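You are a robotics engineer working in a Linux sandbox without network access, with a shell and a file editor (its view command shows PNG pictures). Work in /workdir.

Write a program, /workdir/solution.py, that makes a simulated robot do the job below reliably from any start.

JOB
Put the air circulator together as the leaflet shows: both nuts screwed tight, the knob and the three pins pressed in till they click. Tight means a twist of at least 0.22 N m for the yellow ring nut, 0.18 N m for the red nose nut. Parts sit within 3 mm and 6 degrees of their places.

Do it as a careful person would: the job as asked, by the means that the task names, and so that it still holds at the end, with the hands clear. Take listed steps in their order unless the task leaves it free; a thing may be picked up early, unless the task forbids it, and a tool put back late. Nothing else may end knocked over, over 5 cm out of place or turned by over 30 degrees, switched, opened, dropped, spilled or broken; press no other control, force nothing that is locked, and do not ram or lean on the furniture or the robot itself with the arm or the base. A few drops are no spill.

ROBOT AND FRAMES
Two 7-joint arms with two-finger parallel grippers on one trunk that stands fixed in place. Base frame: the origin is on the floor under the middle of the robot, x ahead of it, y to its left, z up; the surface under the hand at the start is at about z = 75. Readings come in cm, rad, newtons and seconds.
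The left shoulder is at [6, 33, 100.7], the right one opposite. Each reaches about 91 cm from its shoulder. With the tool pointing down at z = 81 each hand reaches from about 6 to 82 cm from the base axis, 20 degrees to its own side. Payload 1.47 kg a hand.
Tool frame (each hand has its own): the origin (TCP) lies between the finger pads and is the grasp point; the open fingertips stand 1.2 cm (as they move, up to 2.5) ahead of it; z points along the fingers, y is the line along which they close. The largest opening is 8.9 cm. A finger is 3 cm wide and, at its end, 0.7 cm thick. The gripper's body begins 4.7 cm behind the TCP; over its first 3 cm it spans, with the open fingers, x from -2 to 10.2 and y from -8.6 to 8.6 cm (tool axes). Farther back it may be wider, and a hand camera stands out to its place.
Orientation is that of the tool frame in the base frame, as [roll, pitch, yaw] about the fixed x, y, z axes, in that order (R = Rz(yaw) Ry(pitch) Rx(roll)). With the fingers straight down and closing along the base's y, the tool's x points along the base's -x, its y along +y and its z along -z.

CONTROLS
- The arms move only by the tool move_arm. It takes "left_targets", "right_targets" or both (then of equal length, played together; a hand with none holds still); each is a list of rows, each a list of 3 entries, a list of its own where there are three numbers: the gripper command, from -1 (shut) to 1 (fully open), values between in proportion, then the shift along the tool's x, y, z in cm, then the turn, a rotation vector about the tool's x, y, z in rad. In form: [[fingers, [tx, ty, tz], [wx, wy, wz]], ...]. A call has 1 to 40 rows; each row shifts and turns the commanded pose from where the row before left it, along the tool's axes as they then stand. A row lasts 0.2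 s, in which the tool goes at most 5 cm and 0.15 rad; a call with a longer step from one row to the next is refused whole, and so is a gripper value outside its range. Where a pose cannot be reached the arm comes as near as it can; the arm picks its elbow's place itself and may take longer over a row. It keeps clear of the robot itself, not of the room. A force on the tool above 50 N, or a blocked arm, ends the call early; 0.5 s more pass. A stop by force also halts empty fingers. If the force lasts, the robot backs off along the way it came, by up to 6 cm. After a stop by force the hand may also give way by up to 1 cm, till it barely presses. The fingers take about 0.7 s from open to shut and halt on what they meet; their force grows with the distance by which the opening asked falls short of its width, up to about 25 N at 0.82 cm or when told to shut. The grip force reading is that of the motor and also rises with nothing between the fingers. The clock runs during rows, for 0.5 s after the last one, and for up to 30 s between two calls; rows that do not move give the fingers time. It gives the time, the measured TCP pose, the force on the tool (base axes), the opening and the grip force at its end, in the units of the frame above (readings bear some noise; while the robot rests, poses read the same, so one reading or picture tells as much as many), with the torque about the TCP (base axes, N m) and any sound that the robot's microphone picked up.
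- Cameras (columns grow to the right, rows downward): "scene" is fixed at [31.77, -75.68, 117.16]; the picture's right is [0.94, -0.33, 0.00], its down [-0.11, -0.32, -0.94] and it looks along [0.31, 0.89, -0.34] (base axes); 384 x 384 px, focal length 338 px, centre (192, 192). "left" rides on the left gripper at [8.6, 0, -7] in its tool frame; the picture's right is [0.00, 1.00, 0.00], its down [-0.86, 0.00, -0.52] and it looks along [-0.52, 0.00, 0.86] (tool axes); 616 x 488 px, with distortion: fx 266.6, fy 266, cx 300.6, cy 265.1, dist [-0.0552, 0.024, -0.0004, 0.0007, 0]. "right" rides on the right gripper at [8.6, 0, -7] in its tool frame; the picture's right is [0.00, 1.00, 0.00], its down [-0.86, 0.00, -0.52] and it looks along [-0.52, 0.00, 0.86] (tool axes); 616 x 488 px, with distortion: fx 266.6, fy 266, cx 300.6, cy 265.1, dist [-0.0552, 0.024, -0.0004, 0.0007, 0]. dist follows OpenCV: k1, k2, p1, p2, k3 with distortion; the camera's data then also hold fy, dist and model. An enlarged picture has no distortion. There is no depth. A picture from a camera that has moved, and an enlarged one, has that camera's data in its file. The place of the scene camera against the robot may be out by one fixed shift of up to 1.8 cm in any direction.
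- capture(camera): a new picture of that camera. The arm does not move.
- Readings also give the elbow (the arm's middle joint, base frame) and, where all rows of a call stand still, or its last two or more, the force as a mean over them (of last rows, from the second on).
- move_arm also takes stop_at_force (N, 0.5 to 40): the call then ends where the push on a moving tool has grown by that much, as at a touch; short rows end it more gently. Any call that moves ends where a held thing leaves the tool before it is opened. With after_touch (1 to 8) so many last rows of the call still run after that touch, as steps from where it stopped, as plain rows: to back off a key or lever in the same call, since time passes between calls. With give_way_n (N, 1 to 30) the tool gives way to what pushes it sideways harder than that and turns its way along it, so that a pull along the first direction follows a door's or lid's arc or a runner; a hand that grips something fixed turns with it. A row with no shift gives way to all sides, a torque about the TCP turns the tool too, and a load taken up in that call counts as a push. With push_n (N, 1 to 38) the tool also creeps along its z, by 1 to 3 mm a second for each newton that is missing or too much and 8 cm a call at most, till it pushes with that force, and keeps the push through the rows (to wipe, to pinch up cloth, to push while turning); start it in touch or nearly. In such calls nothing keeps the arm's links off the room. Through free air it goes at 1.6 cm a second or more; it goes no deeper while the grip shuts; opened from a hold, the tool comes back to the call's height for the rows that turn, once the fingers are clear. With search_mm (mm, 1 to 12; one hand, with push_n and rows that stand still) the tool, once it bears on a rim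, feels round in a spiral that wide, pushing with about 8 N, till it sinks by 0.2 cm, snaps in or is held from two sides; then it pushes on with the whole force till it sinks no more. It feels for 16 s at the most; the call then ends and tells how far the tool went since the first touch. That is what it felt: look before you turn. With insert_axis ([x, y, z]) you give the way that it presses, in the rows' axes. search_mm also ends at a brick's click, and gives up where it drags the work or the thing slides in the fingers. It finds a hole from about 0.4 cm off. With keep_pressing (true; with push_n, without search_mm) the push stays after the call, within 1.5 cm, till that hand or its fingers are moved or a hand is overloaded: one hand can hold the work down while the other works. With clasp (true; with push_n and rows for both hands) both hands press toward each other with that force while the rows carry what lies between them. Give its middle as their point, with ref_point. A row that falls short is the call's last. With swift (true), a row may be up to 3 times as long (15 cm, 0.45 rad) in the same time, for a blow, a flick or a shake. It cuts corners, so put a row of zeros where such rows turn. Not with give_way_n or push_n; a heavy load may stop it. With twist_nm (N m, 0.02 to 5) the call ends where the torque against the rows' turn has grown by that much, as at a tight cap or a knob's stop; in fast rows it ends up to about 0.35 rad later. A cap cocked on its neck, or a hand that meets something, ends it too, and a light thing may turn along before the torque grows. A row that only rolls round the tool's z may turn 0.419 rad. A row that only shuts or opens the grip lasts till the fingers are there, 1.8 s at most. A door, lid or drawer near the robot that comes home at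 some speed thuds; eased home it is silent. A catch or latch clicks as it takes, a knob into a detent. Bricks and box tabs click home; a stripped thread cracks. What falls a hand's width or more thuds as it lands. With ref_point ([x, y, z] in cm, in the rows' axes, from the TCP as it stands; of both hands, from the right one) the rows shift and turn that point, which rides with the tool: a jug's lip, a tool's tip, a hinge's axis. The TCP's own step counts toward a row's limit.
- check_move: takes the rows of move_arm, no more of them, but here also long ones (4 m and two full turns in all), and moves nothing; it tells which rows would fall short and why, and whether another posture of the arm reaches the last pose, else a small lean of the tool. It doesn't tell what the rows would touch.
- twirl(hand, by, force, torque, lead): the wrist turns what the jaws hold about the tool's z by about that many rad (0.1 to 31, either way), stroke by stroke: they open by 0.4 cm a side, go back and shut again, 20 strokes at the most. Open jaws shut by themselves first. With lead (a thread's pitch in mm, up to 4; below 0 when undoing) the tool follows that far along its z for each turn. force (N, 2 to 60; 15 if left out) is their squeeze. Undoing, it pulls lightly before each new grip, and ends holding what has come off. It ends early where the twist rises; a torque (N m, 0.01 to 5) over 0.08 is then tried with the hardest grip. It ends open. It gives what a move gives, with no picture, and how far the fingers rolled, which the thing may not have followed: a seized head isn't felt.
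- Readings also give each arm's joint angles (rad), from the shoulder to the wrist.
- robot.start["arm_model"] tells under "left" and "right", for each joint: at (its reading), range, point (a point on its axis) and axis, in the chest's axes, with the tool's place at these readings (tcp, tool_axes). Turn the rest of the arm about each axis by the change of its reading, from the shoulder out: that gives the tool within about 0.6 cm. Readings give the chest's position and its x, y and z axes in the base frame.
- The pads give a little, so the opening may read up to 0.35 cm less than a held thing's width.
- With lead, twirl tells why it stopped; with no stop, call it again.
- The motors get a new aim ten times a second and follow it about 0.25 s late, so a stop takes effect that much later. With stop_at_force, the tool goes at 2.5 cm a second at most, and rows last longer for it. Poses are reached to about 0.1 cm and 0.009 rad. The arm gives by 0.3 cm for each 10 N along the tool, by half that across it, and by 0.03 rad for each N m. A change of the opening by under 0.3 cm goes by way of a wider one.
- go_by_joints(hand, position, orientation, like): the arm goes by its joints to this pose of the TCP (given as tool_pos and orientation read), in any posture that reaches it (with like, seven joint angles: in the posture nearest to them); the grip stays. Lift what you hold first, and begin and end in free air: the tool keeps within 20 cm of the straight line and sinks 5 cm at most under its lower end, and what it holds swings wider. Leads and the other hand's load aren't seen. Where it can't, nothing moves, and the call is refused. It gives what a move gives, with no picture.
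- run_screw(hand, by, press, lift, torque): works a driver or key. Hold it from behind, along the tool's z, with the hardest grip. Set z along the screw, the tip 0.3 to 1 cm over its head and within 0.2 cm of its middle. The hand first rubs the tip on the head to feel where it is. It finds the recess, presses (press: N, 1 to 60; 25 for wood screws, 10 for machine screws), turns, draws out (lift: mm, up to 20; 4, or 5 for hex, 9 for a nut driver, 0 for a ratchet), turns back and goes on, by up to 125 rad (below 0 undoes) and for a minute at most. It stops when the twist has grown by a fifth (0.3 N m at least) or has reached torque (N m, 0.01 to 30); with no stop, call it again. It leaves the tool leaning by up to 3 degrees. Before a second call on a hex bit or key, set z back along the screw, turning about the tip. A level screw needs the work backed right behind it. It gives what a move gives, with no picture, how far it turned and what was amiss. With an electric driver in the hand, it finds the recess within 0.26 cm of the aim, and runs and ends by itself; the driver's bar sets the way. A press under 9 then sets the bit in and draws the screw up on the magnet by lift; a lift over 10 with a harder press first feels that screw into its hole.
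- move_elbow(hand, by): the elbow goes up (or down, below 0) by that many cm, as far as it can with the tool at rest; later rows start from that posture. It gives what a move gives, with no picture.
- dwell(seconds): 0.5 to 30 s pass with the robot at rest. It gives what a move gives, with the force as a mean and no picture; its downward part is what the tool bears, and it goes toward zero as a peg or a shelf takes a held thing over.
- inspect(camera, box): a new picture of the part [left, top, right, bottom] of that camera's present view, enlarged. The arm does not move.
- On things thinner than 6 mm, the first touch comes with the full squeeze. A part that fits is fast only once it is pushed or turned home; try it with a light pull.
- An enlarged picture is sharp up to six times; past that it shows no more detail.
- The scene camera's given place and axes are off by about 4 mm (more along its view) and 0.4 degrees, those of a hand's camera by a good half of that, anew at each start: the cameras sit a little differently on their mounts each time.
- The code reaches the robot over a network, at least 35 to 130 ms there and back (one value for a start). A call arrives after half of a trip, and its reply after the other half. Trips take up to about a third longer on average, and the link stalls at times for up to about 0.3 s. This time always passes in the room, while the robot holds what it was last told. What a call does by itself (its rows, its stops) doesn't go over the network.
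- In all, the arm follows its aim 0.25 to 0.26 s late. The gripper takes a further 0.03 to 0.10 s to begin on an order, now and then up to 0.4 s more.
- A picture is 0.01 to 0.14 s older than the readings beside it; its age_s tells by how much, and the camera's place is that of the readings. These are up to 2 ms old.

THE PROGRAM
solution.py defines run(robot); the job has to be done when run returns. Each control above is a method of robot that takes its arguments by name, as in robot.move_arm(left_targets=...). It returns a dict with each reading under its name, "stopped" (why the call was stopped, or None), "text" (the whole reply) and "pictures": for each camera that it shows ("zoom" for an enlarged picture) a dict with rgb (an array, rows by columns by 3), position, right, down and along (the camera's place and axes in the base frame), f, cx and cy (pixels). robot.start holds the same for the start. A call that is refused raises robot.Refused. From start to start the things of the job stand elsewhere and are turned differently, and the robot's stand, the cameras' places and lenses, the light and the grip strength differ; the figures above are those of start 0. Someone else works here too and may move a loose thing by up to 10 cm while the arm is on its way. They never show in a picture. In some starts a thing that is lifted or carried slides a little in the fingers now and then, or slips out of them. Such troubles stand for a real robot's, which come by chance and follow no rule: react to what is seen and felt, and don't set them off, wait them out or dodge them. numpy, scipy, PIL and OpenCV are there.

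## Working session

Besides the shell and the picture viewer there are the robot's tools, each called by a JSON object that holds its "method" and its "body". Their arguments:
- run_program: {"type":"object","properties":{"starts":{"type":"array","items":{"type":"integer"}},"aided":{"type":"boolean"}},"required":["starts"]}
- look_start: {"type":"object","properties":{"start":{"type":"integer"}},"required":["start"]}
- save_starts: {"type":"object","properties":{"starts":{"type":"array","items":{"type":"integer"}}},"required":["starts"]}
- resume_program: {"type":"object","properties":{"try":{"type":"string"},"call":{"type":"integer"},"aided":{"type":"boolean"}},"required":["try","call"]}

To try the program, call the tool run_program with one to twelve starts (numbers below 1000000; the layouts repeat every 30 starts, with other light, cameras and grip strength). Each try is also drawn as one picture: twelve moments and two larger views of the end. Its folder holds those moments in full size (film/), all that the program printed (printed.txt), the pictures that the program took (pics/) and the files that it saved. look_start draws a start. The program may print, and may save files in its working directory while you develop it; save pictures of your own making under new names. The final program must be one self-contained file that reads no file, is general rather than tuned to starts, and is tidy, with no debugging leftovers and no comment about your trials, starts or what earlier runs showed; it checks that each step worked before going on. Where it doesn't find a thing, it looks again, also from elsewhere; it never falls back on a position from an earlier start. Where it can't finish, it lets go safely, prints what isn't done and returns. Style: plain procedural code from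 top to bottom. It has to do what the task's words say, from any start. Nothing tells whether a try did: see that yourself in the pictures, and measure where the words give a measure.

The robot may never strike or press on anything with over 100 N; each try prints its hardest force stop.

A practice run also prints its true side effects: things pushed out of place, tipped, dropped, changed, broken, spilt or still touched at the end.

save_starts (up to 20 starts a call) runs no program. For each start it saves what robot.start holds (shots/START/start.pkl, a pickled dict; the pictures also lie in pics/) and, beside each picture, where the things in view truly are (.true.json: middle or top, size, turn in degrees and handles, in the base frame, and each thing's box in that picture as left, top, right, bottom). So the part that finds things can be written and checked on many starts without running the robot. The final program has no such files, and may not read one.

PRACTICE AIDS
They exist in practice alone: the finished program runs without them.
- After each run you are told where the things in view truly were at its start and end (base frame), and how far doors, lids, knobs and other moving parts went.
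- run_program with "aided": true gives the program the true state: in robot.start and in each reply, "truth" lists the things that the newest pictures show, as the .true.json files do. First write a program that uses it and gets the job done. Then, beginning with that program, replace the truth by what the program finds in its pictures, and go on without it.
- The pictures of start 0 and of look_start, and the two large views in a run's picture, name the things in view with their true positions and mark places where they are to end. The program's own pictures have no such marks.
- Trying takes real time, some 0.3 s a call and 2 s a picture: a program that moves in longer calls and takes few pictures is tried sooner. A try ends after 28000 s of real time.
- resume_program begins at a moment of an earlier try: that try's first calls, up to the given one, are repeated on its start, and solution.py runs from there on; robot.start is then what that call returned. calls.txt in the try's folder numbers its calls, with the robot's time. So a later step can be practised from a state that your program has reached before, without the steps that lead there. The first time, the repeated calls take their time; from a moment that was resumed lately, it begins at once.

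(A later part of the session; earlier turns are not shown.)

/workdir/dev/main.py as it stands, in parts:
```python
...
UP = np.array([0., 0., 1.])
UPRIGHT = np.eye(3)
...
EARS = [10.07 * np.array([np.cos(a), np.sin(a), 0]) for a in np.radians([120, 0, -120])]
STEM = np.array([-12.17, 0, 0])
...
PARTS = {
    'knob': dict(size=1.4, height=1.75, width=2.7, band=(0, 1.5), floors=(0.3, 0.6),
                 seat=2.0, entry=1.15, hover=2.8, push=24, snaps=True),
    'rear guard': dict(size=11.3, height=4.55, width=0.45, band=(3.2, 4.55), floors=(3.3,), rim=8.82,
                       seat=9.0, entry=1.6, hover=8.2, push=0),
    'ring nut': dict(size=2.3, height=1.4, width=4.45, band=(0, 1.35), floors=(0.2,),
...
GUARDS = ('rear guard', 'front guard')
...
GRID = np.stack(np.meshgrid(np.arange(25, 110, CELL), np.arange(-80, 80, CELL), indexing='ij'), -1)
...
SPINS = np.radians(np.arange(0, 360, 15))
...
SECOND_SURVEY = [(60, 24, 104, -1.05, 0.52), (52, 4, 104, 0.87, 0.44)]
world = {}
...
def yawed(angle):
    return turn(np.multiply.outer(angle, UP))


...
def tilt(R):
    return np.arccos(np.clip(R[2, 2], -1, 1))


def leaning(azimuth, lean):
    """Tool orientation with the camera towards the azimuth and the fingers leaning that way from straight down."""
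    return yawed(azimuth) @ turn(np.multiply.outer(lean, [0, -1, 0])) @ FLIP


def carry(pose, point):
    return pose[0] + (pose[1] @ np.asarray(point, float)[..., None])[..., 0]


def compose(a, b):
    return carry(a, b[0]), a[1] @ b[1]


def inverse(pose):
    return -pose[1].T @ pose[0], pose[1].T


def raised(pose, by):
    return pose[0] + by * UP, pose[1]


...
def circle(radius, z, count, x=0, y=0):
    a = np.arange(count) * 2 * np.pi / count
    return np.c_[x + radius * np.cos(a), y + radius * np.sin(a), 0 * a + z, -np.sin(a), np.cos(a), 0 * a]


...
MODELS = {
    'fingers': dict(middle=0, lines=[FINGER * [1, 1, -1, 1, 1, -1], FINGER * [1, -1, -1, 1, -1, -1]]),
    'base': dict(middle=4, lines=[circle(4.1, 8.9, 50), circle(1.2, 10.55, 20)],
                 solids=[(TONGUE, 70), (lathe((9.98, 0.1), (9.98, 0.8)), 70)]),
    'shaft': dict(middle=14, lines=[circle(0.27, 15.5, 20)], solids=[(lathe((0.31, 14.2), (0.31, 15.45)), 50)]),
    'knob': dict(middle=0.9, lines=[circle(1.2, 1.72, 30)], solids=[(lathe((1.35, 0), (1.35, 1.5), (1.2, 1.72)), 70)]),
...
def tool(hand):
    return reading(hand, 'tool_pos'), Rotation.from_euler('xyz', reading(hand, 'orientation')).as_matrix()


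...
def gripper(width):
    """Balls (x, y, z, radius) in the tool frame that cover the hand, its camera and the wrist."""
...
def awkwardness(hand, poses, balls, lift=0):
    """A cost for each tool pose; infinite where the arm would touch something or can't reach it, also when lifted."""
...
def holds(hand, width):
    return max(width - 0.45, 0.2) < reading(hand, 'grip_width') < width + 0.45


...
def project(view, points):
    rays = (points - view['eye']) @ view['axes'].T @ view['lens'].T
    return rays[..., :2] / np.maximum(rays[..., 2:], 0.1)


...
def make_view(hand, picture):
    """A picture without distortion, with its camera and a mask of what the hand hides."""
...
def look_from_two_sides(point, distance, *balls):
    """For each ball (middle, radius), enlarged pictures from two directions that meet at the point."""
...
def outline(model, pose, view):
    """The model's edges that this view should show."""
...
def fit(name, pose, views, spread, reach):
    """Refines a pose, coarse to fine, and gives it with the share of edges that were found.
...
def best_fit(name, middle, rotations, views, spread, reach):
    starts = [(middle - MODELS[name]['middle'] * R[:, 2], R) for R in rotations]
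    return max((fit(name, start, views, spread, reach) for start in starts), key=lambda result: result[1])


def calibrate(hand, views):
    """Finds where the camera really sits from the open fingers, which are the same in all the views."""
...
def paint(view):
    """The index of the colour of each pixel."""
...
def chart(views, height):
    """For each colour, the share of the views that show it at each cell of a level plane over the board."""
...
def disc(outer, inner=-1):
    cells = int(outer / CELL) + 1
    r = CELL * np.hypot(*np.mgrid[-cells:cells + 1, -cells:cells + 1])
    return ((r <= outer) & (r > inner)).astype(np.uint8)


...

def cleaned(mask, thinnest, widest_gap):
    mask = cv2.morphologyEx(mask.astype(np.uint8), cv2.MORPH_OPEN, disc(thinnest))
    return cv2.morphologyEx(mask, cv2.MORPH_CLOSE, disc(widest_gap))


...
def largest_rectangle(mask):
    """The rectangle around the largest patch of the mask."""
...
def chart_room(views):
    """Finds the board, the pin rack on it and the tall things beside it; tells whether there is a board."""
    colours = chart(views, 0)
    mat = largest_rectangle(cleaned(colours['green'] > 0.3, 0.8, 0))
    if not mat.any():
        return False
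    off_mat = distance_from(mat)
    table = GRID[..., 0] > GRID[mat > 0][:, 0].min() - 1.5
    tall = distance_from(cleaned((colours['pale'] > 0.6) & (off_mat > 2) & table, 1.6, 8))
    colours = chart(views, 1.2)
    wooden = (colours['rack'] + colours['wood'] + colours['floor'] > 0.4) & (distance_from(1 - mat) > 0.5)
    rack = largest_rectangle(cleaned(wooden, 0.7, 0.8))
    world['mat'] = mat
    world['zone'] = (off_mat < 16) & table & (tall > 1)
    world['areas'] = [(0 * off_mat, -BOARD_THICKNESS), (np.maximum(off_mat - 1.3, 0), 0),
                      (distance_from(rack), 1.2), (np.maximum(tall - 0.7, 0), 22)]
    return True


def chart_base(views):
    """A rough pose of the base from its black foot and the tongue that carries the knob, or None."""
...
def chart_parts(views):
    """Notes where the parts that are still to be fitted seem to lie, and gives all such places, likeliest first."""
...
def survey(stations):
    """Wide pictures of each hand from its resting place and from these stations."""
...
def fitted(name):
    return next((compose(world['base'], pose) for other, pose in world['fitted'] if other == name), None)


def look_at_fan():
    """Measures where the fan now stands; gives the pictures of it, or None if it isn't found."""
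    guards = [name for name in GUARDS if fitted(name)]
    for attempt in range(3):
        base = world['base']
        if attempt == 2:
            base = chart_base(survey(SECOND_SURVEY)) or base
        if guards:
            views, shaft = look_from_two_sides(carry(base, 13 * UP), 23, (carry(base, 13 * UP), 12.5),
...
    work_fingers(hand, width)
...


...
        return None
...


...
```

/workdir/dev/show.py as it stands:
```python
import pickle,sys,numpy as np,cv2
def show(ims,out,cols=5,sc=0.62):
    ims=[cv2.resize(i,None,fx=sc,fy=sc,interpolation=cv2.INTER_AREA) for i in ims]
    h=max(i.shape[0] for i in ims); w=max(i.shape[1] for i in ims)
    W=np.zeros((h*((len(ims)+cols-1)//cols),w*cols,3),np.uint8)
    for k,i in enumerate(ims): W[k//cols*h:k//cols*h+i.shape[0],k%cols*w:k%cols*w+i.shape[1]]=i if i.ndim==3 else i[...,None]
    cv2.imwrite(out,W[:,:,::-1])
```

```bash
                                               (carry(base, 14 * UP), 2.5))
            local = dict(world['fitted'])[guards[-1]]
            guard, score = fit(guards[-1], compose(base, local), views, [0.5, 0.5, 0.05, 0, 0, 0.05], 1.2)
            base = compose(guard, inverse(local))
            base = np.r_[base[0][:2], world['level']], yawed(np.arctan2(base[1][1, 0], base[1][0, 0]))
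            if score > 0.4 and not fitted('nose nut'):
                centred, sure = fit('shaft', base, shaft, [0.15, 0.15, 0.03, 0, 0, 0], 0.4)
                if sure > 0.35:
                    base = np.r_[centred[0][:2], world['level']], base[1]
        else:
            views, = look_from_two_sides(carry(base, (-4, 0, 9)), 25, (carry(base, (-3, 0, 5)), 14))
            loose = 0.05 if world['fitted'] else 0.3
            base, score = best_fit('base', carry(base, 4 * UP), base[1] @ yawed([-0.08, 0, 0.08]), views,
                                   [0.6, 0.6, loose, 0, 0, 0.06], 1.4)
        if score > 0.4:
            world['base'], world['level'] = base, base[0][2]
            if guards:
                world['fitted'] = [(name, compose(inverse(base), guard) if name == guards[-1] else pose)
                                   for name, pose in world['fitted']]
            return views
    return None


def levelled(pose):
    """Stands a pose squarely on the board or the table where it is that close to it."""
    p, R = pose
    for level in (world['level'], world['level'] - BOARD_THICKNESS):
        if abs(p[2] - level) < 0.3 and tilt(R) < 0.1:
            return np.r_[p[:2], level], yawed(np.arctan2(R[1, 0], R[0, 0]))
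    return pose


def measure_part(name, point):
    """The pose of the part that lies about here, upright or not, and how well it fits the pictures."""
    size, middle = PARTS[name]['size'], point + MODELS[name]['middle'] * UP
    views, = look_from_two_sides(middle, 19 + 0.9 * size, (middle, max(size, 1.5) + 2))
    if name in GUARDS:
        return best_fit(name, middle, yawed(np.radians(np.arange(-60, 60, 10))), views,
                        [0.6, 0.6, 0.4, 0.04, 0.04, 0.07], 1.4)
    spread = [0.6, 0.6, 0.6, 0.15, 0.15, 0]
    pose, score = best_fit(name, middle, [UPRIGHT], views, spread, 1.4)
    if score < 0.55 or tilt(pose[1]) > 0.1:
        leans = [0.4] if name == 'impeller' else [0.4, np.pi / 2]
        rotations = [yawed(a) @ turn([0, lean, 0]) for lean in leans for a in SPINS[::4 if lean < 1 else 2]]
        other, other_score = best_fit(name, middle - 0.7 * UP, rotations, views, spread, 1.4)
        if other_score > score:
            return other, other_score
    return pose, score


def find_part(name, near, attempt):
    """The pose of a loose part of this kind, or None. Of several, one on the side of the given point comes first."""
    for stations in ([], SURVEY + SECOND_SURVEY):
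        places = chart_parts(survey(stations))[name]
        likely = [point for point, score in places[:len(world['to do'])] if score > 0.55 * places[0][1]]
        likely = sorted(likely, key=lambda point: span(nearest_hand(near), point)) if name == 'pin' else likely[:1]
        likely = likely[attempt // 3:] + likely[:attempt // 3]
        for point in likely + [point for point, _ in places[len(likely):]][:1]:
            pose, score = measure_part(name, point)
            if score > 0.45:
                world['loose'] = [(other, p) for other, p in world['loose']
                                  if other != name or name == 'pin' and norm((p - point)[:2]) > 1.5]
                return levelled(pose)
    return None


def seat_of(name, ear):
    seat = PARTS[name]['seat'] * UP
    if name == 'pin':
        front, rear = fitted('front guard'), fitted('rear guard')
        upper = min((carry(front, hole) for hole in EARS), key=lambda hole: norm(hole - carry(rear, EARS[ear])))
        return np.r_[(upper + carry(rear, EARS[ear]))[:2] / 2, upper[2]] + seat, UPRIGHT
    if name == 'front guard':
        return raised((fitted('rear guard')[0], yawed(np.arctan2(*fitted('rear guard')[1][1::-1, 0]))), seat[2])
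    return carry(world['base'], seat + STEM * (name == 'knob')), world['base'][1]


def free_spot(name):
    """A clear place on the board, if possible within easy reach of both hands."""
    points = np.insert(GRID, 2, 0, axis=2)
    room = np.min([distance for distance, top in obstacles(points) if top > world['level'] + 0.1], 0)
    room = np.minimum(room, distance_from(1 - world['mat']) + 0.3 * PARTS[name]['size'] + 2) - PARTS[name]['size']
    far = np.maximum(span('left', points), span('right', points))
    score = np.minimum(room, 8) - 5 * np.maximum(3 - room, 0) - 0.25 * np.maximum(far - 60, 0)
    return np.r_[GRID[np.unravel_index(score.argmax(), score.shape)], world['level']], UPRIGHT


# ---------------------------------------------------------------- choosing a grip

def grip_at(corner, lean, width):
    """The tool pose that has the lowest corner of the fingertips at this point."""
    R = leaning(0, lean)
    return np.array(corner, float) - R @ [np.copysign(1.5, -lean - 1e-9), 0, fingertip(width)], R


def grips_for(name):
    """Tool poses in the frame of the part, by spin and by kind of grip, with a cost for each."""
    part = PARTS[name]
    grips, costs = [], []
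    for lean in np.radians([0, 15, 22, 30, 38, 46, 55, -15, -25, -35, -45]):
        sin, cos = abs(np.sin(lean)), np.cos(lean)
        for floor in part['floors']:
            for inset in (0.35, 0.6, 1, 1.5, 1.8, 2.4):
                low = max(floor + inset * sin / cos, part['band'][0])
                high = min(part['band'][1], floor + (3 - inset * cos) / (sin + 1e-9))
                rise = (low + high) / 2 - floor
                across, deep = inset * cos + rise * sin, rise * cos - inset * sin
                if high - low > 0.6:
                    for rim in {-part.get('rim', 0), part.get('rim', 0)}:
                        grips.append(grip_at((np.copysign(inset, -lean - 1e-9), rim, floor), lean, part['width']))
                        costs.append(0.7 / (high - low) + 0.3 / min(across, 3 - across, deep)
                                     + 0.15 * abs(across - 1.5) + 1.2 * abs(lean) + 0.4 * (lean < 0))
    grips = compose((ZERO, yawed(SPINS)[:, None]), [np.array(column) for column in zip(*grips)])
    costs = np.tile(costs, (len(SPINS), 1))
    if 'rim' in part:
        costs += 0.5 * np.cos(3 * np.arctan2(grips[0][..., 1], grips[0][..., 0]))
        costs[np.cos(3 * np.arctan2(grips[0][..., 1], grips[0][..., 0])) > -0.4] = np.inf
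    return grips, costs


def plan_move(name, pose, seat, every, daring):
    """The hand, the grip and the turned seat that best take the part from its pose to the seat, or None.

    The seat may be turned by any multiple of every steps of SPINS. With daring, the choice is partly by chance.
    """
    part = PARTS[name]
    grips, costs = grips_for(name)
    turns = np.arange(0, len(SPINS), every)
    best, plan = np.inf, None
    for hand in SIDES:
        take = awkwardness(hand, compose(pose, grips), gripper(part['width'] + 1.8), 4)
        put = awkwardness(hand, compose(seat, grips), gripper(part['width'] + 0.9), part['hover'])
        put = np.array([np.roll(put, -k, 0) for k in turns])
        total = costs + take + put.min(0) + daring * world['chance'].random(costs.shape)
        k = np.unravel_index(total.argmin(), total.shape)
        if total[k] < best:
            turned = seat[0], seat[1] @ yawed(SPINS[turns[put.argmin(0)[k]]])
            best, plan = total[k], (hand, (grips[0][k], grips[1][k]), turned)
    return plan


# ---------------------------------------------------------------- handling a part

def load_of(name, held):
    size = PARTS[name]['size']
    return [(*carry(held, size * UP), size)]


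def measure_in_hand(hand, name, held):
    """The pose of the part in the tool frame, in case it slid, or None if it isn't seen there."""
    pose = compose(tool(hand), held)
    size = PARTS[name]['size']
    view = close_view(hand, carry(pose, MODELS[name]['middle'] * UP), 3 if name == 'impeller' else size + 1.4)
    side = pose[1].T @ tool(hand)[1][:, 1]
    square = yawed(np.arctan2(-side[0], side[1]) * (name not in GUARDS))
    spread = [0.25, 0.25, 0.25, 0.06, 0.06, 0.03] if name in GUARDS else [0.2, 0.03, 0.2, 0.015, 0.1, 0]
    for wide in (1, 3):
        found, score = fit(name, (pose[0], pose[1] @ square), [view], wide * np.array(spread), 0.6 * wide)
        if score > 0.4:
            return compose(inverse(tool(hand)), (found[0], found[1] @ square.T))
    return None


def pick_up(hand, name, pose, grip):
    """Takes the part and lifts it a little; gives its pose in the tool frame, or None with the hand empty and clear."""
    part = PARTS[name]
    p, R = compose(pose, grip)
    away = 3.5 * unit(UP - R[2, 1] * R[:, 1])
    make_way(hand)
    set_fingers(hand, part['width'] + 1.8)
    if not travel(hand, (p + away, R)):
        return None
    view = close_view(hand, carry(pose, MODELS[name]['middle'] * UP), 3 if name == 'impeller' else part['size'] + 1.4)
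    seen, score = fit(name, pose, [view], [0.15, 0.15, 0.02, 0.003, 0.003, 0.005 * (name in GUARDS)], 0.5)
    if score < 0.35:
        return None
    pose = np.r_[seen[0][:2], pose[0][2]], pose[1]
    goal = compose(pose, grip)
    if settle(hand, (goal[0] + away, R), within=0.15) and settle(hand, goal, within=0.1):
        work_fingers(hand, 0)
        if holds(hand, part['width']):
            held = inverse(grip)[0] + [1, 0, 1] * (carry(inverse(tool(hand)), pose[0]) - inverse(grip)[0]), grip[1].T
            if feel(hand, 1.5 * UP, 9) and holds(hand, part['width']):
                return held
    let_go(hand, part['width'] + 1.8, away)
    return None


def let_go(hand, width, away):
    work_fingers(hand, width)
    feel(hand, away, 12)


def press(hand, force, search):
    down = (-tool(hand)[1].T @ UP).tolist()
    options = dict(search_mm=search) if search else {}
    return play(hand, [(ZERO, ZERO)] * 5, push_n=force, insert_axis=down, **options)['text']


def bring_over(hand, name, held, seat, hover):
    """Carries the part to that height over the seat and measures it there; gives its pose in the hand, or None."""
    if not travel(hand, compose(raised(seat, hover), inverse(held)), load_of(name, held)):
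        return None
    return measure_in_hand(hand, name, held) if holds(hand, PARTS[name]['width']) else None


def insert(hand, name, held, seat):
    """Fits the held part to its seat by touch. Tells whether it went home; if not, it is lifted clear again."""
    part = PARTS[name]
    for attempt in range(3):
        held = bring_over(hand, name, held, seat, part['hover'])
        if not held:
            return False
        aim = seat[0] + np.r_[world['chance'].normal(size=2) * 0.1 * (attempt > 0), 0], seat[1]
        if settle(hand, compose(raised(aim, part['entry'] + 0.35), inverse(held)), held[0]):
            feel(hand, (seat[0][2] - 0.2 - carry(tool(hand), held[0])[2]) * UP, 3)
        left, heard = carry(tool(hand), held[0])[2] - seat[0][2], ''
        if part['push'] and left < part['entry'] + 0.3 and (left > 0.25 or 'snaps' in part):
            heard = press(hand, part['push'], 4)
            left = carry(tool(hand), held[0])[2] - seat[0][2]
        if holds(hand, part['width']) and (left < 0.3 or 'heard: snap' in heard and left < 0.6):
            return True
        feel(hand, (part['hover'] - left) * UP, 12)
    return False


def set_down(hand, name, held, spot):
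    """Stands the held part on a clear spot of the board and leaves it there."""
    part = PARTS[name]
    tools = compose((spot[0], yawed(SPINS)), inverse(held))
    cost = awkwardness(hand, tools, gripper(part['width'] + 0.9), 4)
    spot = spot[0], yawed(SPINS[cost.argmin()]) if np.isfinite(cost.min()) else compose(tool(hand), held)[1]
    held = bring_over(hand, name, held, spot, 3) or held
    if holds(hand, part['width']):
        settle(hand, compose(raised(spot, 0.6), inverse(held)), held[0], within=0.2)
        feel(hand, (spot[0][2] - 1.5 - carry(tool(hand), held[0])[2]) * UP, 2)
    let_go(hand, part['width'] + 1.8, 4 * UP)


def move_aside(name, pose, daring):
    """Stands a part upright on a clear spot, where either hand can take it."""
    spot = free_spot(name)
    plan = plan_move(name, pose, spot, 1, daring)
    if plan:
        hand, grip, _ = plan
        held = pick_up(hand, name, pose, grip)
        if held:
            set_down(hand, name, held, spot)


def tighten(name, seat):
    """Screws down the nut that sits on its thread; tells whether it reached its twist."""
    part = PARTS[name]
    hand = nearest_hand(seat[0])
    goal = seat[0] + (part['floors'][0] + 0.1 + fingertip(part['width'])) * UP, leaning(bearing(hand, seat[0]), 0)
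    make_way(hand)
    set_fingers(hand, part['width'] + 1.8)
    tight = False
    if travel(hand, raised(goal, 2.2)) and settle(hand, goal):
        for _ in range(6):
            reply = call('twirl', hand=hand, by=31, force=15, lead=1.25, torque=part['twist'])
            set_fingers(hand, float(reading(hand, 'grip_width')))
            p, R = tool(hand)
            tight = 'torque asked for' in (reply['stopped'] or '')
            if tight or 'nothing' in (reply['stopped'] or '') or goal[0][2] - p[2] > part['thread'] + 0.4:
                break
            settle(hand, (np.r_[goal[0][:2], p[2]], leaning(np.arctan2(R[1, 0], R[0, 0]), 0)), within=0.08)
    let_go(hand, part['width'] + 2.2, 2.5 * UP)
    return tight


def draw_fan_nearer():
    """Pulls the base by its tongue as far as a hand needs to stand upright over the shaft."""
    base = world['base']
    hand = nearest_hand(base[0])
    shifts = np.outer(np.arange(0, 4.3, 0.1), -base[1][:, 0])
    shift = shifts[np.argmin(abs(span(hand, base[0] + shifts) - UPRIGHT_REACH + 0.3))]
    if span(hand, base[0]) < UPRIGHT_REACH + 0.3:
        return True
    for name, point in list(world['loose']):
        if any(np.hypot(x - point[0], y - point[1]) < outer + PARTS[name]['size'] + 0.7 and PARTS[name]['size'] < 3
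               for x, y, _, outer, _ in fan_tubes((base[0] + shift, base[1]))):
            pose, score = measure_part(name, point)
            if score > 0.45:
                world['loose'] = [thing for thing in world['loose'] if thing[1] is not point]
                move_aside(name, levelled(pose), 0)
                chart_parts(survey([]))
    leans = np.radians([0, 15, 25, 35])
    grips = [compose(base, compose((STEM, yawed(spin)), grip_at((-1.5 * np.cos(lean) ** 4, 0, 0.4), lean, 6.4)))
             for spin in (0, np.pi) for lean in leans]
    p, R = (np.array(column) for column in zip(*grips))
    cost = awkwardness(hand, (p, R), gripper(8.9), 4) + np.tile(leans, 2)
    goal = grips[cost.argmin()]
    make_way(hand)
    set_fingers(hand, 8.9)
    if np.isfinite(cost.min()) and travel(hand, raised(goal, 3.5)):
        if settle(hand, goal, within=0.15):
            work_fingers(hand, 0)
            if holds(hand, 6.45):
                glide(hand, [(goal[0] + shift + 0.5 * unit(shift), goal[1])], step=0.4)
                moved = tool(hand)[0] - goal[0]
                world['base'] = base[0] + moved * [1, 1, 0], base[1]
        let_go(hand, 8.9, 4 * UP)
    return look_at_fan() is not None


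# ---------------------------------------------------------------- the job

def inspect_seat(name, ear):
    """Looks at the fan. Gives the pose of the part if it is seen near its seat, and whether it sits there."""
    part = PARTS[name]
    views = look_at_fan()
    if not views:
        return None, False
    seat = raised(seat_of(name, ear), -part.get('thread', 0))
    spread = [0.15, 0.15, 0.4, 0.04, 0.04, 0.04] if name in GUARDS else [0.1, 0.1, 0.4, 0.06, 0.06, 0]
    pose, score = fit(name, seat, views, spread, 1.0)
    if score < 0.3:
        return None, False
    turned = abs(np.arctan2(*(seat[1].T @ pose[1])[1::-1, 0]))
    return pose, abs(pose[0][2] - seat[0][2]) < 0.27 and tilt(pose[1]) < 0.09 and turned < 0.035


def fit_part(name, ear):
    """One step of the leaflet; tells whether the part is seen to sit."""
    part = PARTS[name]
    astray = None
    for attempt in range(7):
        pose = astray or find_part(name, seat_of(name, ear)[0], attempt)
        astray = None
        if not pose:
            continue
        every = len(SPINS) // 3 if name in GUARDS else 1
        plan = plan_move(name, pose, seat_of(name, ear), every, 0.4 * max(attempt - 1, 0))
        if not plan:
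            move_aside(name, pose, 0.4 * attempt)
            continue
        hand, grip, seat = plan
        held = pick_up(hand, name, pose, grip)
        if not held:
            continue
        if not insert(hand, name, held, seat):
            set_down(hand, name, held, free_spot(name))
            look_at_fan()
            continue
        let_go(hand, part['width'] + 0.9, part['hover'] * UP)
        world['fitted'].append((name, compose(inverse(world['base']), seat_of(name, ear))))
        tight = 'twist' not in part or tighten(name, seat)
        entry = world['fitted'].pop()
        astray, sits = inspect_seat(name, ear)
        if sits and tight:
            world['fitted'].append((name, compose(inverse(world['base']), astray)))
            return True
    return False


def get_bearings():
    """Rests both arms, calibrates their cameras and finds the board and the base; tells whether that worked."""
    for hand in SIDES:
        take_rest_posture(hand)
    views = survey(SURVEY)
    for hand in SIDES:
        calibrate(hand, [view for view in views if view['hand'] == hand])
    for again in (False, True):
        views += survey(SECOND_SURVEY) if again else []
        base = chart_room(views) and chart_base(views)
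        if base:
            world['base'] = base
            chart_parts(views)
            return look_at_fan() is not None
    return False


def run(robot):
    start = robot.start
    world.clear()
    world.update({
        'robot': robot, 'readings': start, 'chance': np.random.default_rng(0),
        'shoulders': {hand: np.add(start['chest position'], start['arm_model'][hand]['point'][0]) for hand in SIDES},
        'fingers': dict.fromkeys(SIDES, 1.), 'mount error': dict.fromkeys(SIDES, ZERO), 'cameras': {}, 'green': {},
        'level': 75 + BOARD_THICKNESS, 'loose': [], 'fitted': [], 'to do': list(STEPS)})
    ready = get_bearings()
    while ready and world['to do'] and fit_part(*world['to do'][0]):
        name, _ = world['to do'].pop(0)
        if name == 'knob':
            ready = draw_fan_nearer()
    if 'base' in world:
        park(*SIDES)
    if world['to do']:
        print('Not fitted:', ', '.join(name for name, _ in world['to do']))
    else:
        print('The air circulator is assembled.')
E
cd /workdir && python3 -c "
import sys; sys.path.insert(0,'dev'); import main; print(main.gripper(3).shape, main.fingertip(1.6), main.fingertip(8.9), main.knuckle(1.6), main.knuckle(8.9))"; wc dev/main.py
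```

```text
(67, 4) 2.525090833947008 1.2268927622589931 [ 0.          5.776      -4.20232742] [ 0.          8.404      -6.66890375]
 1155  6903 54369 dev/main.py
```

```bash
cd /workdir && python3 - <<'E'
import re
s=open('dev/main.py').read()
def between(a,b,new):
    global s
    i=s.index(a); j=s.index(b,i); s=s[:i]+new+s[j:]
between('def look_at_fan():','def levelled(pose):','''def heading(R):
    return np.arctan2(R[1, 0], R[0, 0])


def view_fan(bare):
    """Pictures of the whole fan and of its shaft."""
    base = world['base']
    if bare:
        return look_from_two_sides(carry(base, (-4, 0, 9)), 25, (carry(base, (-3, 0, 5)), 14))[0], []
    middle = carry(base, 13 * UP)
    if fitted('nose nut'):
        return look_from_two_sides(middle, 23, (middle, 12.5))[0], []
    return look_from_two_sides(middle, 23, (middle, 12.5), (middle + UP, 2.5))


def track_fan(views, shaft):
    """Measures where the fan now stands, by its base or its uppermost guard; tells whether it was found."""
    base = world['base']
    guard = next((name for name in GUARDS[::-1] if fitted(name)), None)
    if not guard:
        base, score = best_fit('base', carry(base, 4 * UP), base[1] @ yawed([-0.08, 0, 0.08]), views,
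                               [0.6, 0.6, 0.05 if world['fitted'] else 0.3, 0, 0, 0.06], 1.4)
        if score > 0.4:
            world['base'], world['level'] = base, base[0][2]
        return score > 0.4
    pose, score = fit(guard, fitted(guard), views, [0.5, 0.5, 0.05, 0.003, 0.003, 0.05], 1.2)
    if score < 0.35:
        return False
    p, R = compose(pose, compose(inverse(fitted(guard)), base))
    base = np.r_[p[:2], world['level']], yawed(heading(R))
    if shaft:
        (p, _), score = fit('shaft', base, shaft, [0.15, 0.15, 0.03, 0, 0, 0], 0.4)
        base = (np.r_[p[:2], world['level']], base[1]) if score > 0.35 else base
    world['base'] = base
    world['fitted'] = [(name, compose(inverse(base), pose) if name == guard else old) for name, old in world['fitted']]
    return True


def look_at_fan():
    """Finds the fan where it was, or else anew; gives pictures of it, or None."""
    for attempt in range(3):
        if attempt == 2:
            world['base'] = chart_base(survey(SECOND_SURVEY)) or world['base']
        views, shaft = view_fan(not fitted('rear guard'))
        if track_fan(views, shaft):
            return views
    return None


''')
s=s.replace("yawed(np.arctan2(R[1, 0], R[0, 0]))\n    return pose","yawed(heading(R))\n    return pose")
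between('def seat_of(name, ear):','def free_spot(name):','''def seat_of(name, ear):
    """The pose in which the part is let go; a nut is then screwed further down."""
    height = PARTS[name]['seat']
    rear, front = fitted('rear guard'), fitted('front guard')
    if name == 'pin':
        lower = carry(rear, EARS[ear])
        upper = min(carry(front, EARS), key=lambda hole: norm(hole - lower))
        between = upper if fitted('pin') else (upper + lower) / 2
        return np.r_[between[:2], upper[2] + height], UPRIGHT
    if name == 'front guard':
        return rear[0] + height * UP, yawed(heading(rear[1]))
    return carry(world['base'], height * UP + STEM * (name == 'knob')), world['base'][1]


''')
between('def inspect_seat(name, ear):','def get_bearings():','''def inspect_seat(name, ear):
    """Looks at a part that was let go on the fan. Gives its pose, or None if it isn't there, and whether it sits."""
    views, shaft = view_fan(False) if name in GUARDS else (look_at_fan(), [])
    if not views:
        return None, False
    seat = raised(seat_of(name, ear), -PARTS[name].get('thread', 0))
    spread = [0.3, 0.3, 0.4, 0.04, 0.04, 0.04] if name in GUARDS else [0.1, 0.1, 0.4, 0.06, 0.06, 0]
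    pose, score = fit(name, seat, views, spread, 1.0)
    if score < 0.3:
        return None, False
    sits = (abs(pose[0][2] - seat[0][2]) < 0.27 and tilt(pose[1]) < (0.025 if name in GUARDS else 0.1)
            and (name not in GUARDS or abs(heading(seat[1].T @ pose[1])) < (0.06 if shaft else 0.025)))
    if sits:
        p = np.r_[seat[0][:2], pose[0][2]]
        world['fitted'].append((name, compose(inverse(world['base']), (p, yawed(heading(pose[1]))))))
        if name in GUARDS:
            track_fan(views, shaft)
    return pose, sits


def fit_part(name, ear):
    """One step of the leaflet; tells whether the part is seen to sit."""
    part = PARTS[name]
    astray = None
    for attempt in range(7):
        pose, astray = astray or find_part(name, seat_of(name, ear)[0], attempt), None
        if not pose:
            continue
        every = len(SPINS) // 3 if name in GUARDS else 1
        plan = plan_move(name, pose, seat_of(name, ear), every, 0.4 * max(attempt - 1, 0))
        if not plan:
            move_aside(name, pose, 0.4 * attempt)
            continue
        hand, grip, seat = plan
        held = pick_up(hand, name, pose, grip)
        if not held:
            continue
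        if not insert(hand, name, held, seat):
            set_down(hand, name, held, free_spot(name))
            look_at_fan()
            continue
        let_go(hand, part['width'] + 0.9, part['hover'] * UP)
        world['loose'].append((name, seat[0]))
        tight = 'twist' not in part or tighten(name, seat)
        astray, sits = inspect_seat(name, ear)
        world['loose'] = [thing for thing in world['loose'] if thing[1] is not seat[0]]
        if sits:
            return tight
    return False


''')
s=s.replace('''    part = PARTS[name]
    tools = compose((spot[0], yawed(SPINS)), inverse(held))
    cost = awkwardness(hand, tools, gripper(part['width'] + 0.9), 4)
    spot = spot[0], yawed(SPINS[cost.argmin()]) if np.isfinite(cost.min()) else compose(tool(hand), held)[1]
    held = bring_over(hand, name, held, spot, 3) or held
    if holds(hand, part['width']):
''','''    part = PARTS[name]
    cost = awkwardness(hand, compose((spot[0], yawed(SPINS)), inverse(held)), gripper(part['width'] + 0.9), 4)
    spot = spot[0], yawed(SPINS[cost.argmin()]) if np.isfinite(cost.min()) else compose(tool(hand), held)[1]
    if holds(hand, part['width']):
        held = bring_over(hand, name, held, spot, 3) or held
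    if holds(hand, part['width']):
''')
s=s.replace("leaning(np.arctan2(R[1, 0], R[0, 0]), 0)","leaning(heading(R), 0)")
h='''def heading(R):
    return np.arctan2(R[1, 0], R[0, 0])


'''
s=s.replace(h,'').replace('def leaning(azimuth',h+'def leaning(azimuth')
open('dev/main.py','w').write(s)
E
cat > dev/offline.py <<'E'
import sys; sys.path.insert(0,'/workdir/dev')
import numpy as np, pickle, time, cv2
import main as m
from main import world
from show import show
np.set_printoptions(precision=2,suppress=True,linewidth=200)
RUNS=['018_start%d'%s for s in(0,7,13,14)]+['017_start%d'%s for s in(1,6,9,12)]
KEY={'speed knob':'knob','nose':'nose nut','ring nut':'ring nut','push pin':'pin','impeller':'impeller','rear':'rear guard','black front':'front guard','circulator base':'base'}
def truepose(t):
    k=[v for n,v in KEY.items() if n in t['name']]
    if not k or 'foot_top_z' not in t: return None,None
    k=k[0]; a=np.radians(t['yaw']+90); off={'rear guard':1.1,'front guard':1.1,'impeller':.45,'base':-2.4}.get(k,0)
    return k,(np.array([t['centre'][0]-off*np.cos(a),t['centre'][1]-off*np.sin(a),t['foot_top_z'][0]]),m.yawed(a))
def reset():
    world.clear(); world.update({'chance':np.random.default_rng(0),'shoulders':{'left':np.array([6,33,100.7]),'right':np.array([6,-33,100.7])},
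      'fingers':dict.fromkeys(m.SIDES,1.),'mount error':dict.fromkeys(m.SIDES,m.ZERO),'cameras':{},'green':{},'level':75.9,'loose':[],'fitted':[],'to do':list(m.STEPS),'readings':{}})
def view(p):
    h=p['hand']; world['readings'].update({h+'_tool_pos':p['tool'][0],h+'_orientation':m.Rotation.from_matrix(p['tool'][1]).as_euler('xyz'),h+'_grip_width':p['w']})
    v=m.make_view(h,p); v['tag']=p['tag']; v['full']='dist' in p; return v
def load(d):
    reset(); L,T=pickle.load(open(f'/workdir/runs/{d}/log.pkl','rb')); S=[]
    for h in m.SIDES:
        W=[p for p in L if p['hand']==h and p['tag'] in('survey','park')]; W=[view(W[i]) for i in(1,3,0)]
        m.calibrate(h,W); S+=W
    return S,L,[truepose(t)+(t,) for t in T if truepose(t)[0]]
def draw(v,name,pose,gamma=.7):
    im=(255*(v['rgb']/255)**gamma).astype(np.uint8); im[v['hidden']>0]//=2
    for u in m.project(v,m.outline(m.MODELS[name],pose,v)[:,:3]): cv2.circle(im,tuple(int(x) for x in np.round(u*16)),16,(255,0,255),-1,cv2.LINE_AA,4)
    return im
if __name__=='__main__':
    ims=[]
    PAL=np.array([(60,140,80),(150,100,60),(240,200,120),(200,190,170),(255,255,255),(0,0,0),(0,80,255),(255,0,0),(255,130,0),(255,255,0)])
    for d in RUNS:
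        S,L,T=load(d); t0=time.time()
        m.chart_room(S); b=m.chart_base(S); world['base']=b; tb=[p for k,p,_ in T if k=='base'][0]
        print(d,world['mount error']['left'],world['mount error']['right'],'base',b[0]-tb[0],round(np.degrees(m.heading(b[1]))))
        for views in ([S] if d[2]=='7' else [S,S[2::3]]):
            pl=m.chart_parts(views); o='   '
            for k,ps in pl.items():
                tr=[p[0] for n,p,_ in T if n==k]
                o+=k[:3]+':'+','.join('%.2f(%.1f)'%(s,min(np.linalg.norm((p-t)[:2]) for t in tr)) if i<len(tr) else '%.2f'%s for i,(p,s) in enumerate(ps))+' '
            print(o,round(time.time()-t0,1))
        c=m.chart(S,1.5); im=np.tensordot(np.stack([c[k] for k in m.COLOURS],-1),PAL,1); im[~world['zone']]*=.6
        a=world['areas']; im[a[3][0]==0]=im[a[3][0]==0]*.5+(100,0,100); im[a[2][0]==0]=(0,255,255)
        ims.append(im[::-1,::-1].astype(np.uint8))
        pickle.dump(({k:world[k] for k in('areas','mat','zone')},T),open(f'/tmp/room_{d}.pkl','wb'))
    show(ims,'/tmp/a.png',3,.85)
E
python3 dev/offline.py
```

```text
018_start0 [ 0.04 -0.25  0.33] [ 0.16 -0.21 -0.16] base [ 0.06 -0.02  0.  ] -3
   imp:1.06(0.5) rea:0.81(0.5) fro:0.88(0.1),0.28,0.23 rin:1.00(0.1) nos:0.91(0.2) kno:0.89(0.2),0.37,0.28 pin:0.85(0.1),0.74(0.1),0.73(0.1)  7.1
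   imp:1.07(0.6) rea:0.83(0.8),0.28,0.26 fro:0.85(0.1),0.34,0.17 rin:1.00(0.1) nos:0.85(0.4) kno:0.86(0.3),0.57,0.57 pin:0.86(0.2),0.86(0.1),0.85(0.1),0.18  8.8
018_start7 [ 0.16 -0.1  -0.14] [0.14 0.17 0.16] base [-0.   -0.02  0.  ] 3
   imp:1.06(0.5) rea:0.76(0.6) fro:0.87(0.1),0.22,0.20 rin:0.98(0.0) nos:0.93(0.4) kno:0.86(0.2),0.45,0.39 pin:0.90(0.1),0.90(0.1),0.88(0.1)  6.8
   imp:1.07(0.8) rea:0.81(0.8),0.28 fro:0.85(0.2),0.33,0.22 rin:0.96(0.1) nos:0.84(0.8) kno:0.83(0.3),0.56,0.55 pin:0.90(0.1),0.89(0.1),0.88(0.2)  8.0
018_start13 [-0.17 -0.15  0.47] [ 0.08  0.01 -0.  ] base [ 0.1  -0.12  0.  ] 3
   imp:1.07(0.6) rea:0.81(0.6),0.17 fro:0.89(0.1),0.20,0.18 rin:0.99(0.1) nos:0.97(0.2) kno:0.95(0.0),0.47,0.29 pin:0.92(0.1),0.89(0.1),0.88(0.1)  7.0
   imp:1.09(0.8) rea:0.79(0.7),0.38,0.27 fro:0.91(0.2),0.34,0.28 rin:0.99(0.0) nos:0.94(0.1) kno:0.94(0.1),0.55,0.52 pin:0.89(0.1),0.88(0.1),0.87(0.1),0.38  8.9
018_start14 [-0.35  0.19  0.77] [0.07 0.14 0.32] base [0.02 0.08 0.  ] -3
   imp:1.09(0.4) rea:0.84(0.5),0.16 fro:0.87(0.2),0.29,0.21 rin:0.98(0.2) nos:0.96(0.4) kno:0.51(0.9),0.49,0.26 pin:0.87(0.1),0.85(0.2),0.84(0.2)  6.5
   imp:1.10(0.6) rea:0.87(0.7),0.30,0.28 fro:0.83(0.3),0.30,0.17 rin:0.95(0.1) nos:0.92(0.5) kno:0.66(40.7),0.54,0.53 pin:0.89(0.4),0.87(0.3),0.80(0.3),0.34  8.0
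017_start1 [-0.49 -0.19  0.19] [ 0.13  0.07 -0.36] base [ 0.19 -0.18  0.  ] 3
   imp:1.06(0.4) rea:0.77(0.7),0.19,0.18 fro:0.90(0.2),0.27,0.26 rin:0.98(0.1) nos:0.98(0.6) kno:0.89(0.1),0.48,0.43 pin:0.91(0.1),0.89(0.2),0.87(0.1)  6.5
017_start6 [0.05 0.1  0.38] [-0.46  0.06  0.11] base [ 0.24 -0.05  0.  ] 3
   imp:1.06(0.3) rea:0.81(0.6),0.27,0.17 fro:0.83(0.2),0.28,0.26 rin:0.98(0.1) nos:0.99(0.1) kno:0.94(0.1),0.45,0.43 pin:0.98(0.6),0.95(0.2),0.85(0.0)  7.6
017_start9 [ 0.2  -0.07  0.18] [-0.21  0.02  0.05] base [ 0.   -0.13  0.  ] -3
   imp:1.08(0.5) rea:0.82(0.6),0.19,0.18 fro:0.91(0.2),0.43,0.27 rin:1.00(0.1) nos:1.00(0.1) kno:0.92(0.1),0.44,0.34 pin:0.89(0.1),0.76(0.3),0.74(0.1)  6.7
017_start12 [-0.2  -0.15  0.12] [-0.15 -0.11 -0.2 ] base [ 0.18 -0.08  0.  ] -3
   imp:1.07(0.5) rea:0.79(0.7),0.25,0.19 fro:0.89(0.0),0.32,0.26 rin:1.00(0.2) nos:0.94(0.1) kno:0.90(0.1),0.45,0.42 pin:0.94(0.1),0.92(0.1),0.72(0.9),0.27  7.0
```

View /tmp/a.png

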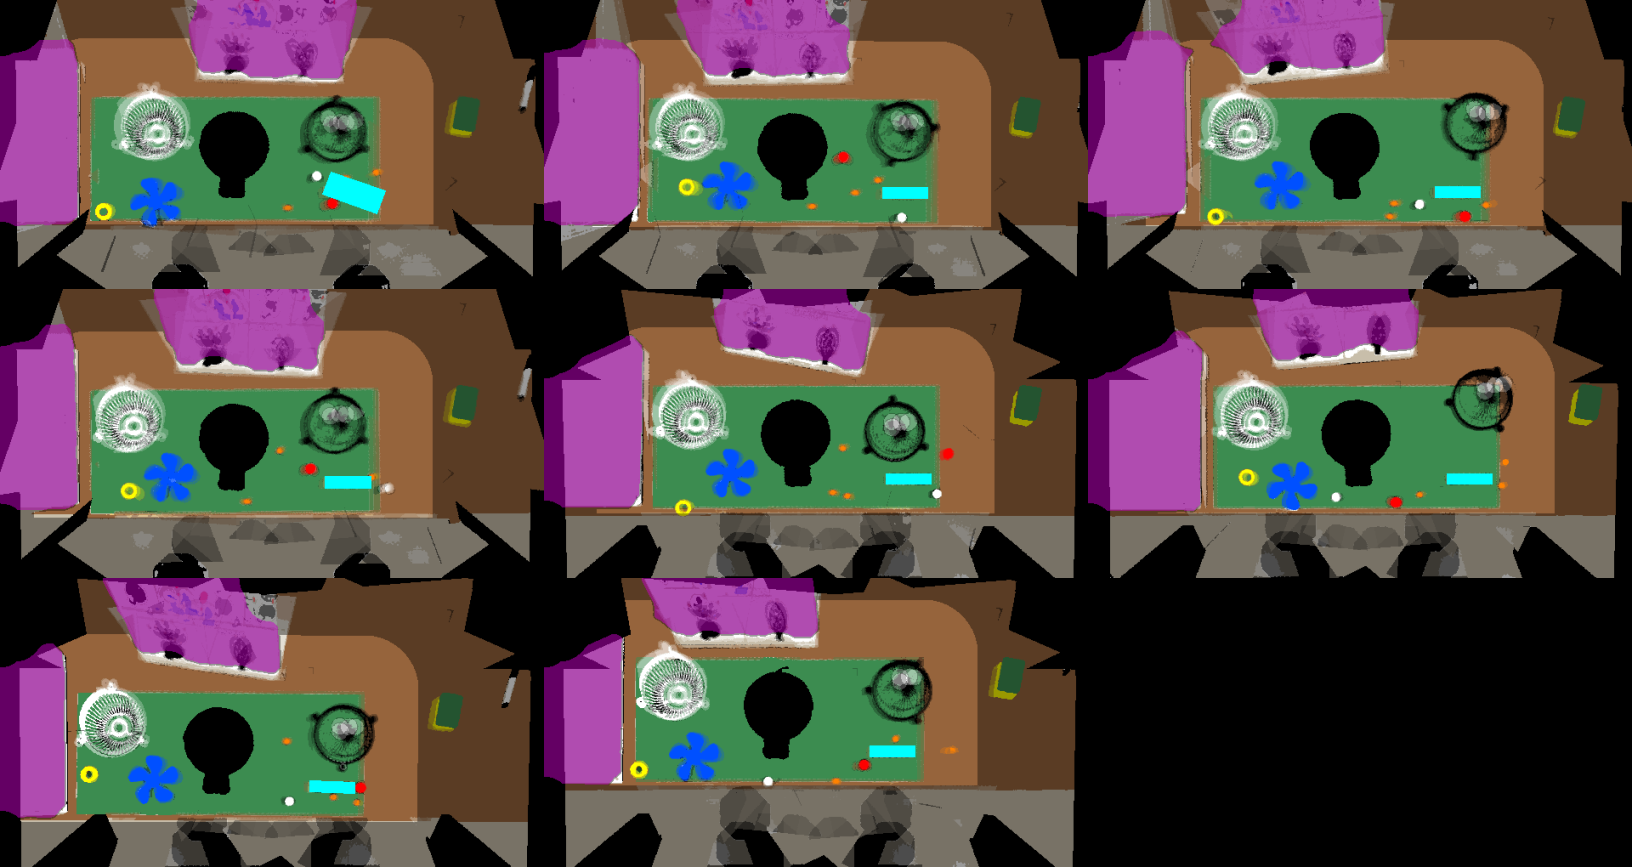

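```bash
cd /workdir && python3 - <<'E'
s=open('dev/main.py').read()
s=s.replace('''def cleaned(mask, thinnest, widest_gap):
    mask = cv2.morphologyEx(mask.astype(np.uint8), cv2.MORPH_OPEN, disc(thinnest))
    return cv2.morphologyEx(mask, cv2.MORPH_CLOSE, disc(widest_gap))
''','''def opened(mask, radius):
    return cv2.morphologyEx(mask.astype(np.uint8), cv2.MORPH_OPEN, disc(radius))


def closed(mask, radius):
    return cv2.morphologyEx(mask.astype(np.uint8), cv2.MORPH_CLOSE, disc(radius))
''')
s=s.replace("cleaned(colours['green'] > 0.3, 0.8, 0)","opened(colours['green'] > 0.3, 0.8)")
s=s.replace("cleaned((colours['pale'] > 0.6) & (off_mat > 2) & table, 1.6, 8)","closed(opened((colours['pale'] > 0.6) & (off_mat > 2) & table, 1.6), 8)")
s=s.replace("colours['floor'] > 0.4)","colours['floor'] > 0.55)")
s=s.replace("rack = largest_rectangle(cleaned(wooden, 0.7, 0.8))","rack = opened(closed(opened(wooden, 0.3), 0.6), 1)")
open('dev/main.py','w').write(s)
E
cat > /tmp/e.py <<'E'
import sys; sys.path.insert(0,'/workdir/dev')
from offline import *
ims=[]
for d in RUNS[:4]+RUNS[6:7]:
    S,L,T=load(d); m.chart_room(S); b=m.chart_base(S); world['base']=b
    pl=m.chart_parts(S[2::3]); print(d,[((p-b[0])[:2],round(float(s),2)) for p,s in pl['knob']])
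    k=m.GRID[world['areas'][2][0]==0]-b[0][:2]; print('   rack',k.min(0),k.max(0),len(k)/16)
    if d[-2:]=='14':
        PAL=np.array([(60,140,80),(150,100,60),(240,200,120),(200,190,170),(255,255,255),(0,0,0),(0,80,255),(255,0,0),(255,130,0),(255,255,0)]+[(90,0,90)]*246,np.uint8)
        for v in S[2::3]: ims+=[v['rgb'],PAL[m.paint(v)]]
show(ims,'/tmp/a.png',2,1)
E
python3 /tmp/e.py
```

```text
018_start0 [(array([ -9.08, -24.14]), 0.86), (array([21.4 ,  9.44]), 0.57), (array([16.23, 23.02]), 0.57)]
   rack [-14.81 -39.98] [-11.56 -26.98] 44.375
018_start7 [(array([-20.67, -31.99]), 0.83), (array([-20.14,  46.36]), 0.56), (array([16.91, 29.7 ]), 0.55)]
   rack [-15.   -39.78] [-11.75 -26.53] 41.25
018_start13 [(array([-16.98, -22.04]), 0.94), (array([24.9 , -9.82]), 0.55), (array([17.13, 29.52]), 0.52)]
   rack [-14.95 -40.13] [-11.7  -26.63] 42.125
018_start14 [(array([ 19.56, -23.61]), 0.66), (array([16.66, 30.09]), 0.54), (array([21.52, 15.69]), 0.53)]
   rack [-14.52 -40.08] [-11.27 -26.83] 42.8125
017_start9 [(array([-17.54, -20.81]), 0.94), (array([20.77, -4.15]), 0.6), (array([ 19.96, -14.53]), 0.57)]
   rack [-14.95 -40.07] [-11.7  -26.82] 39.9375
```

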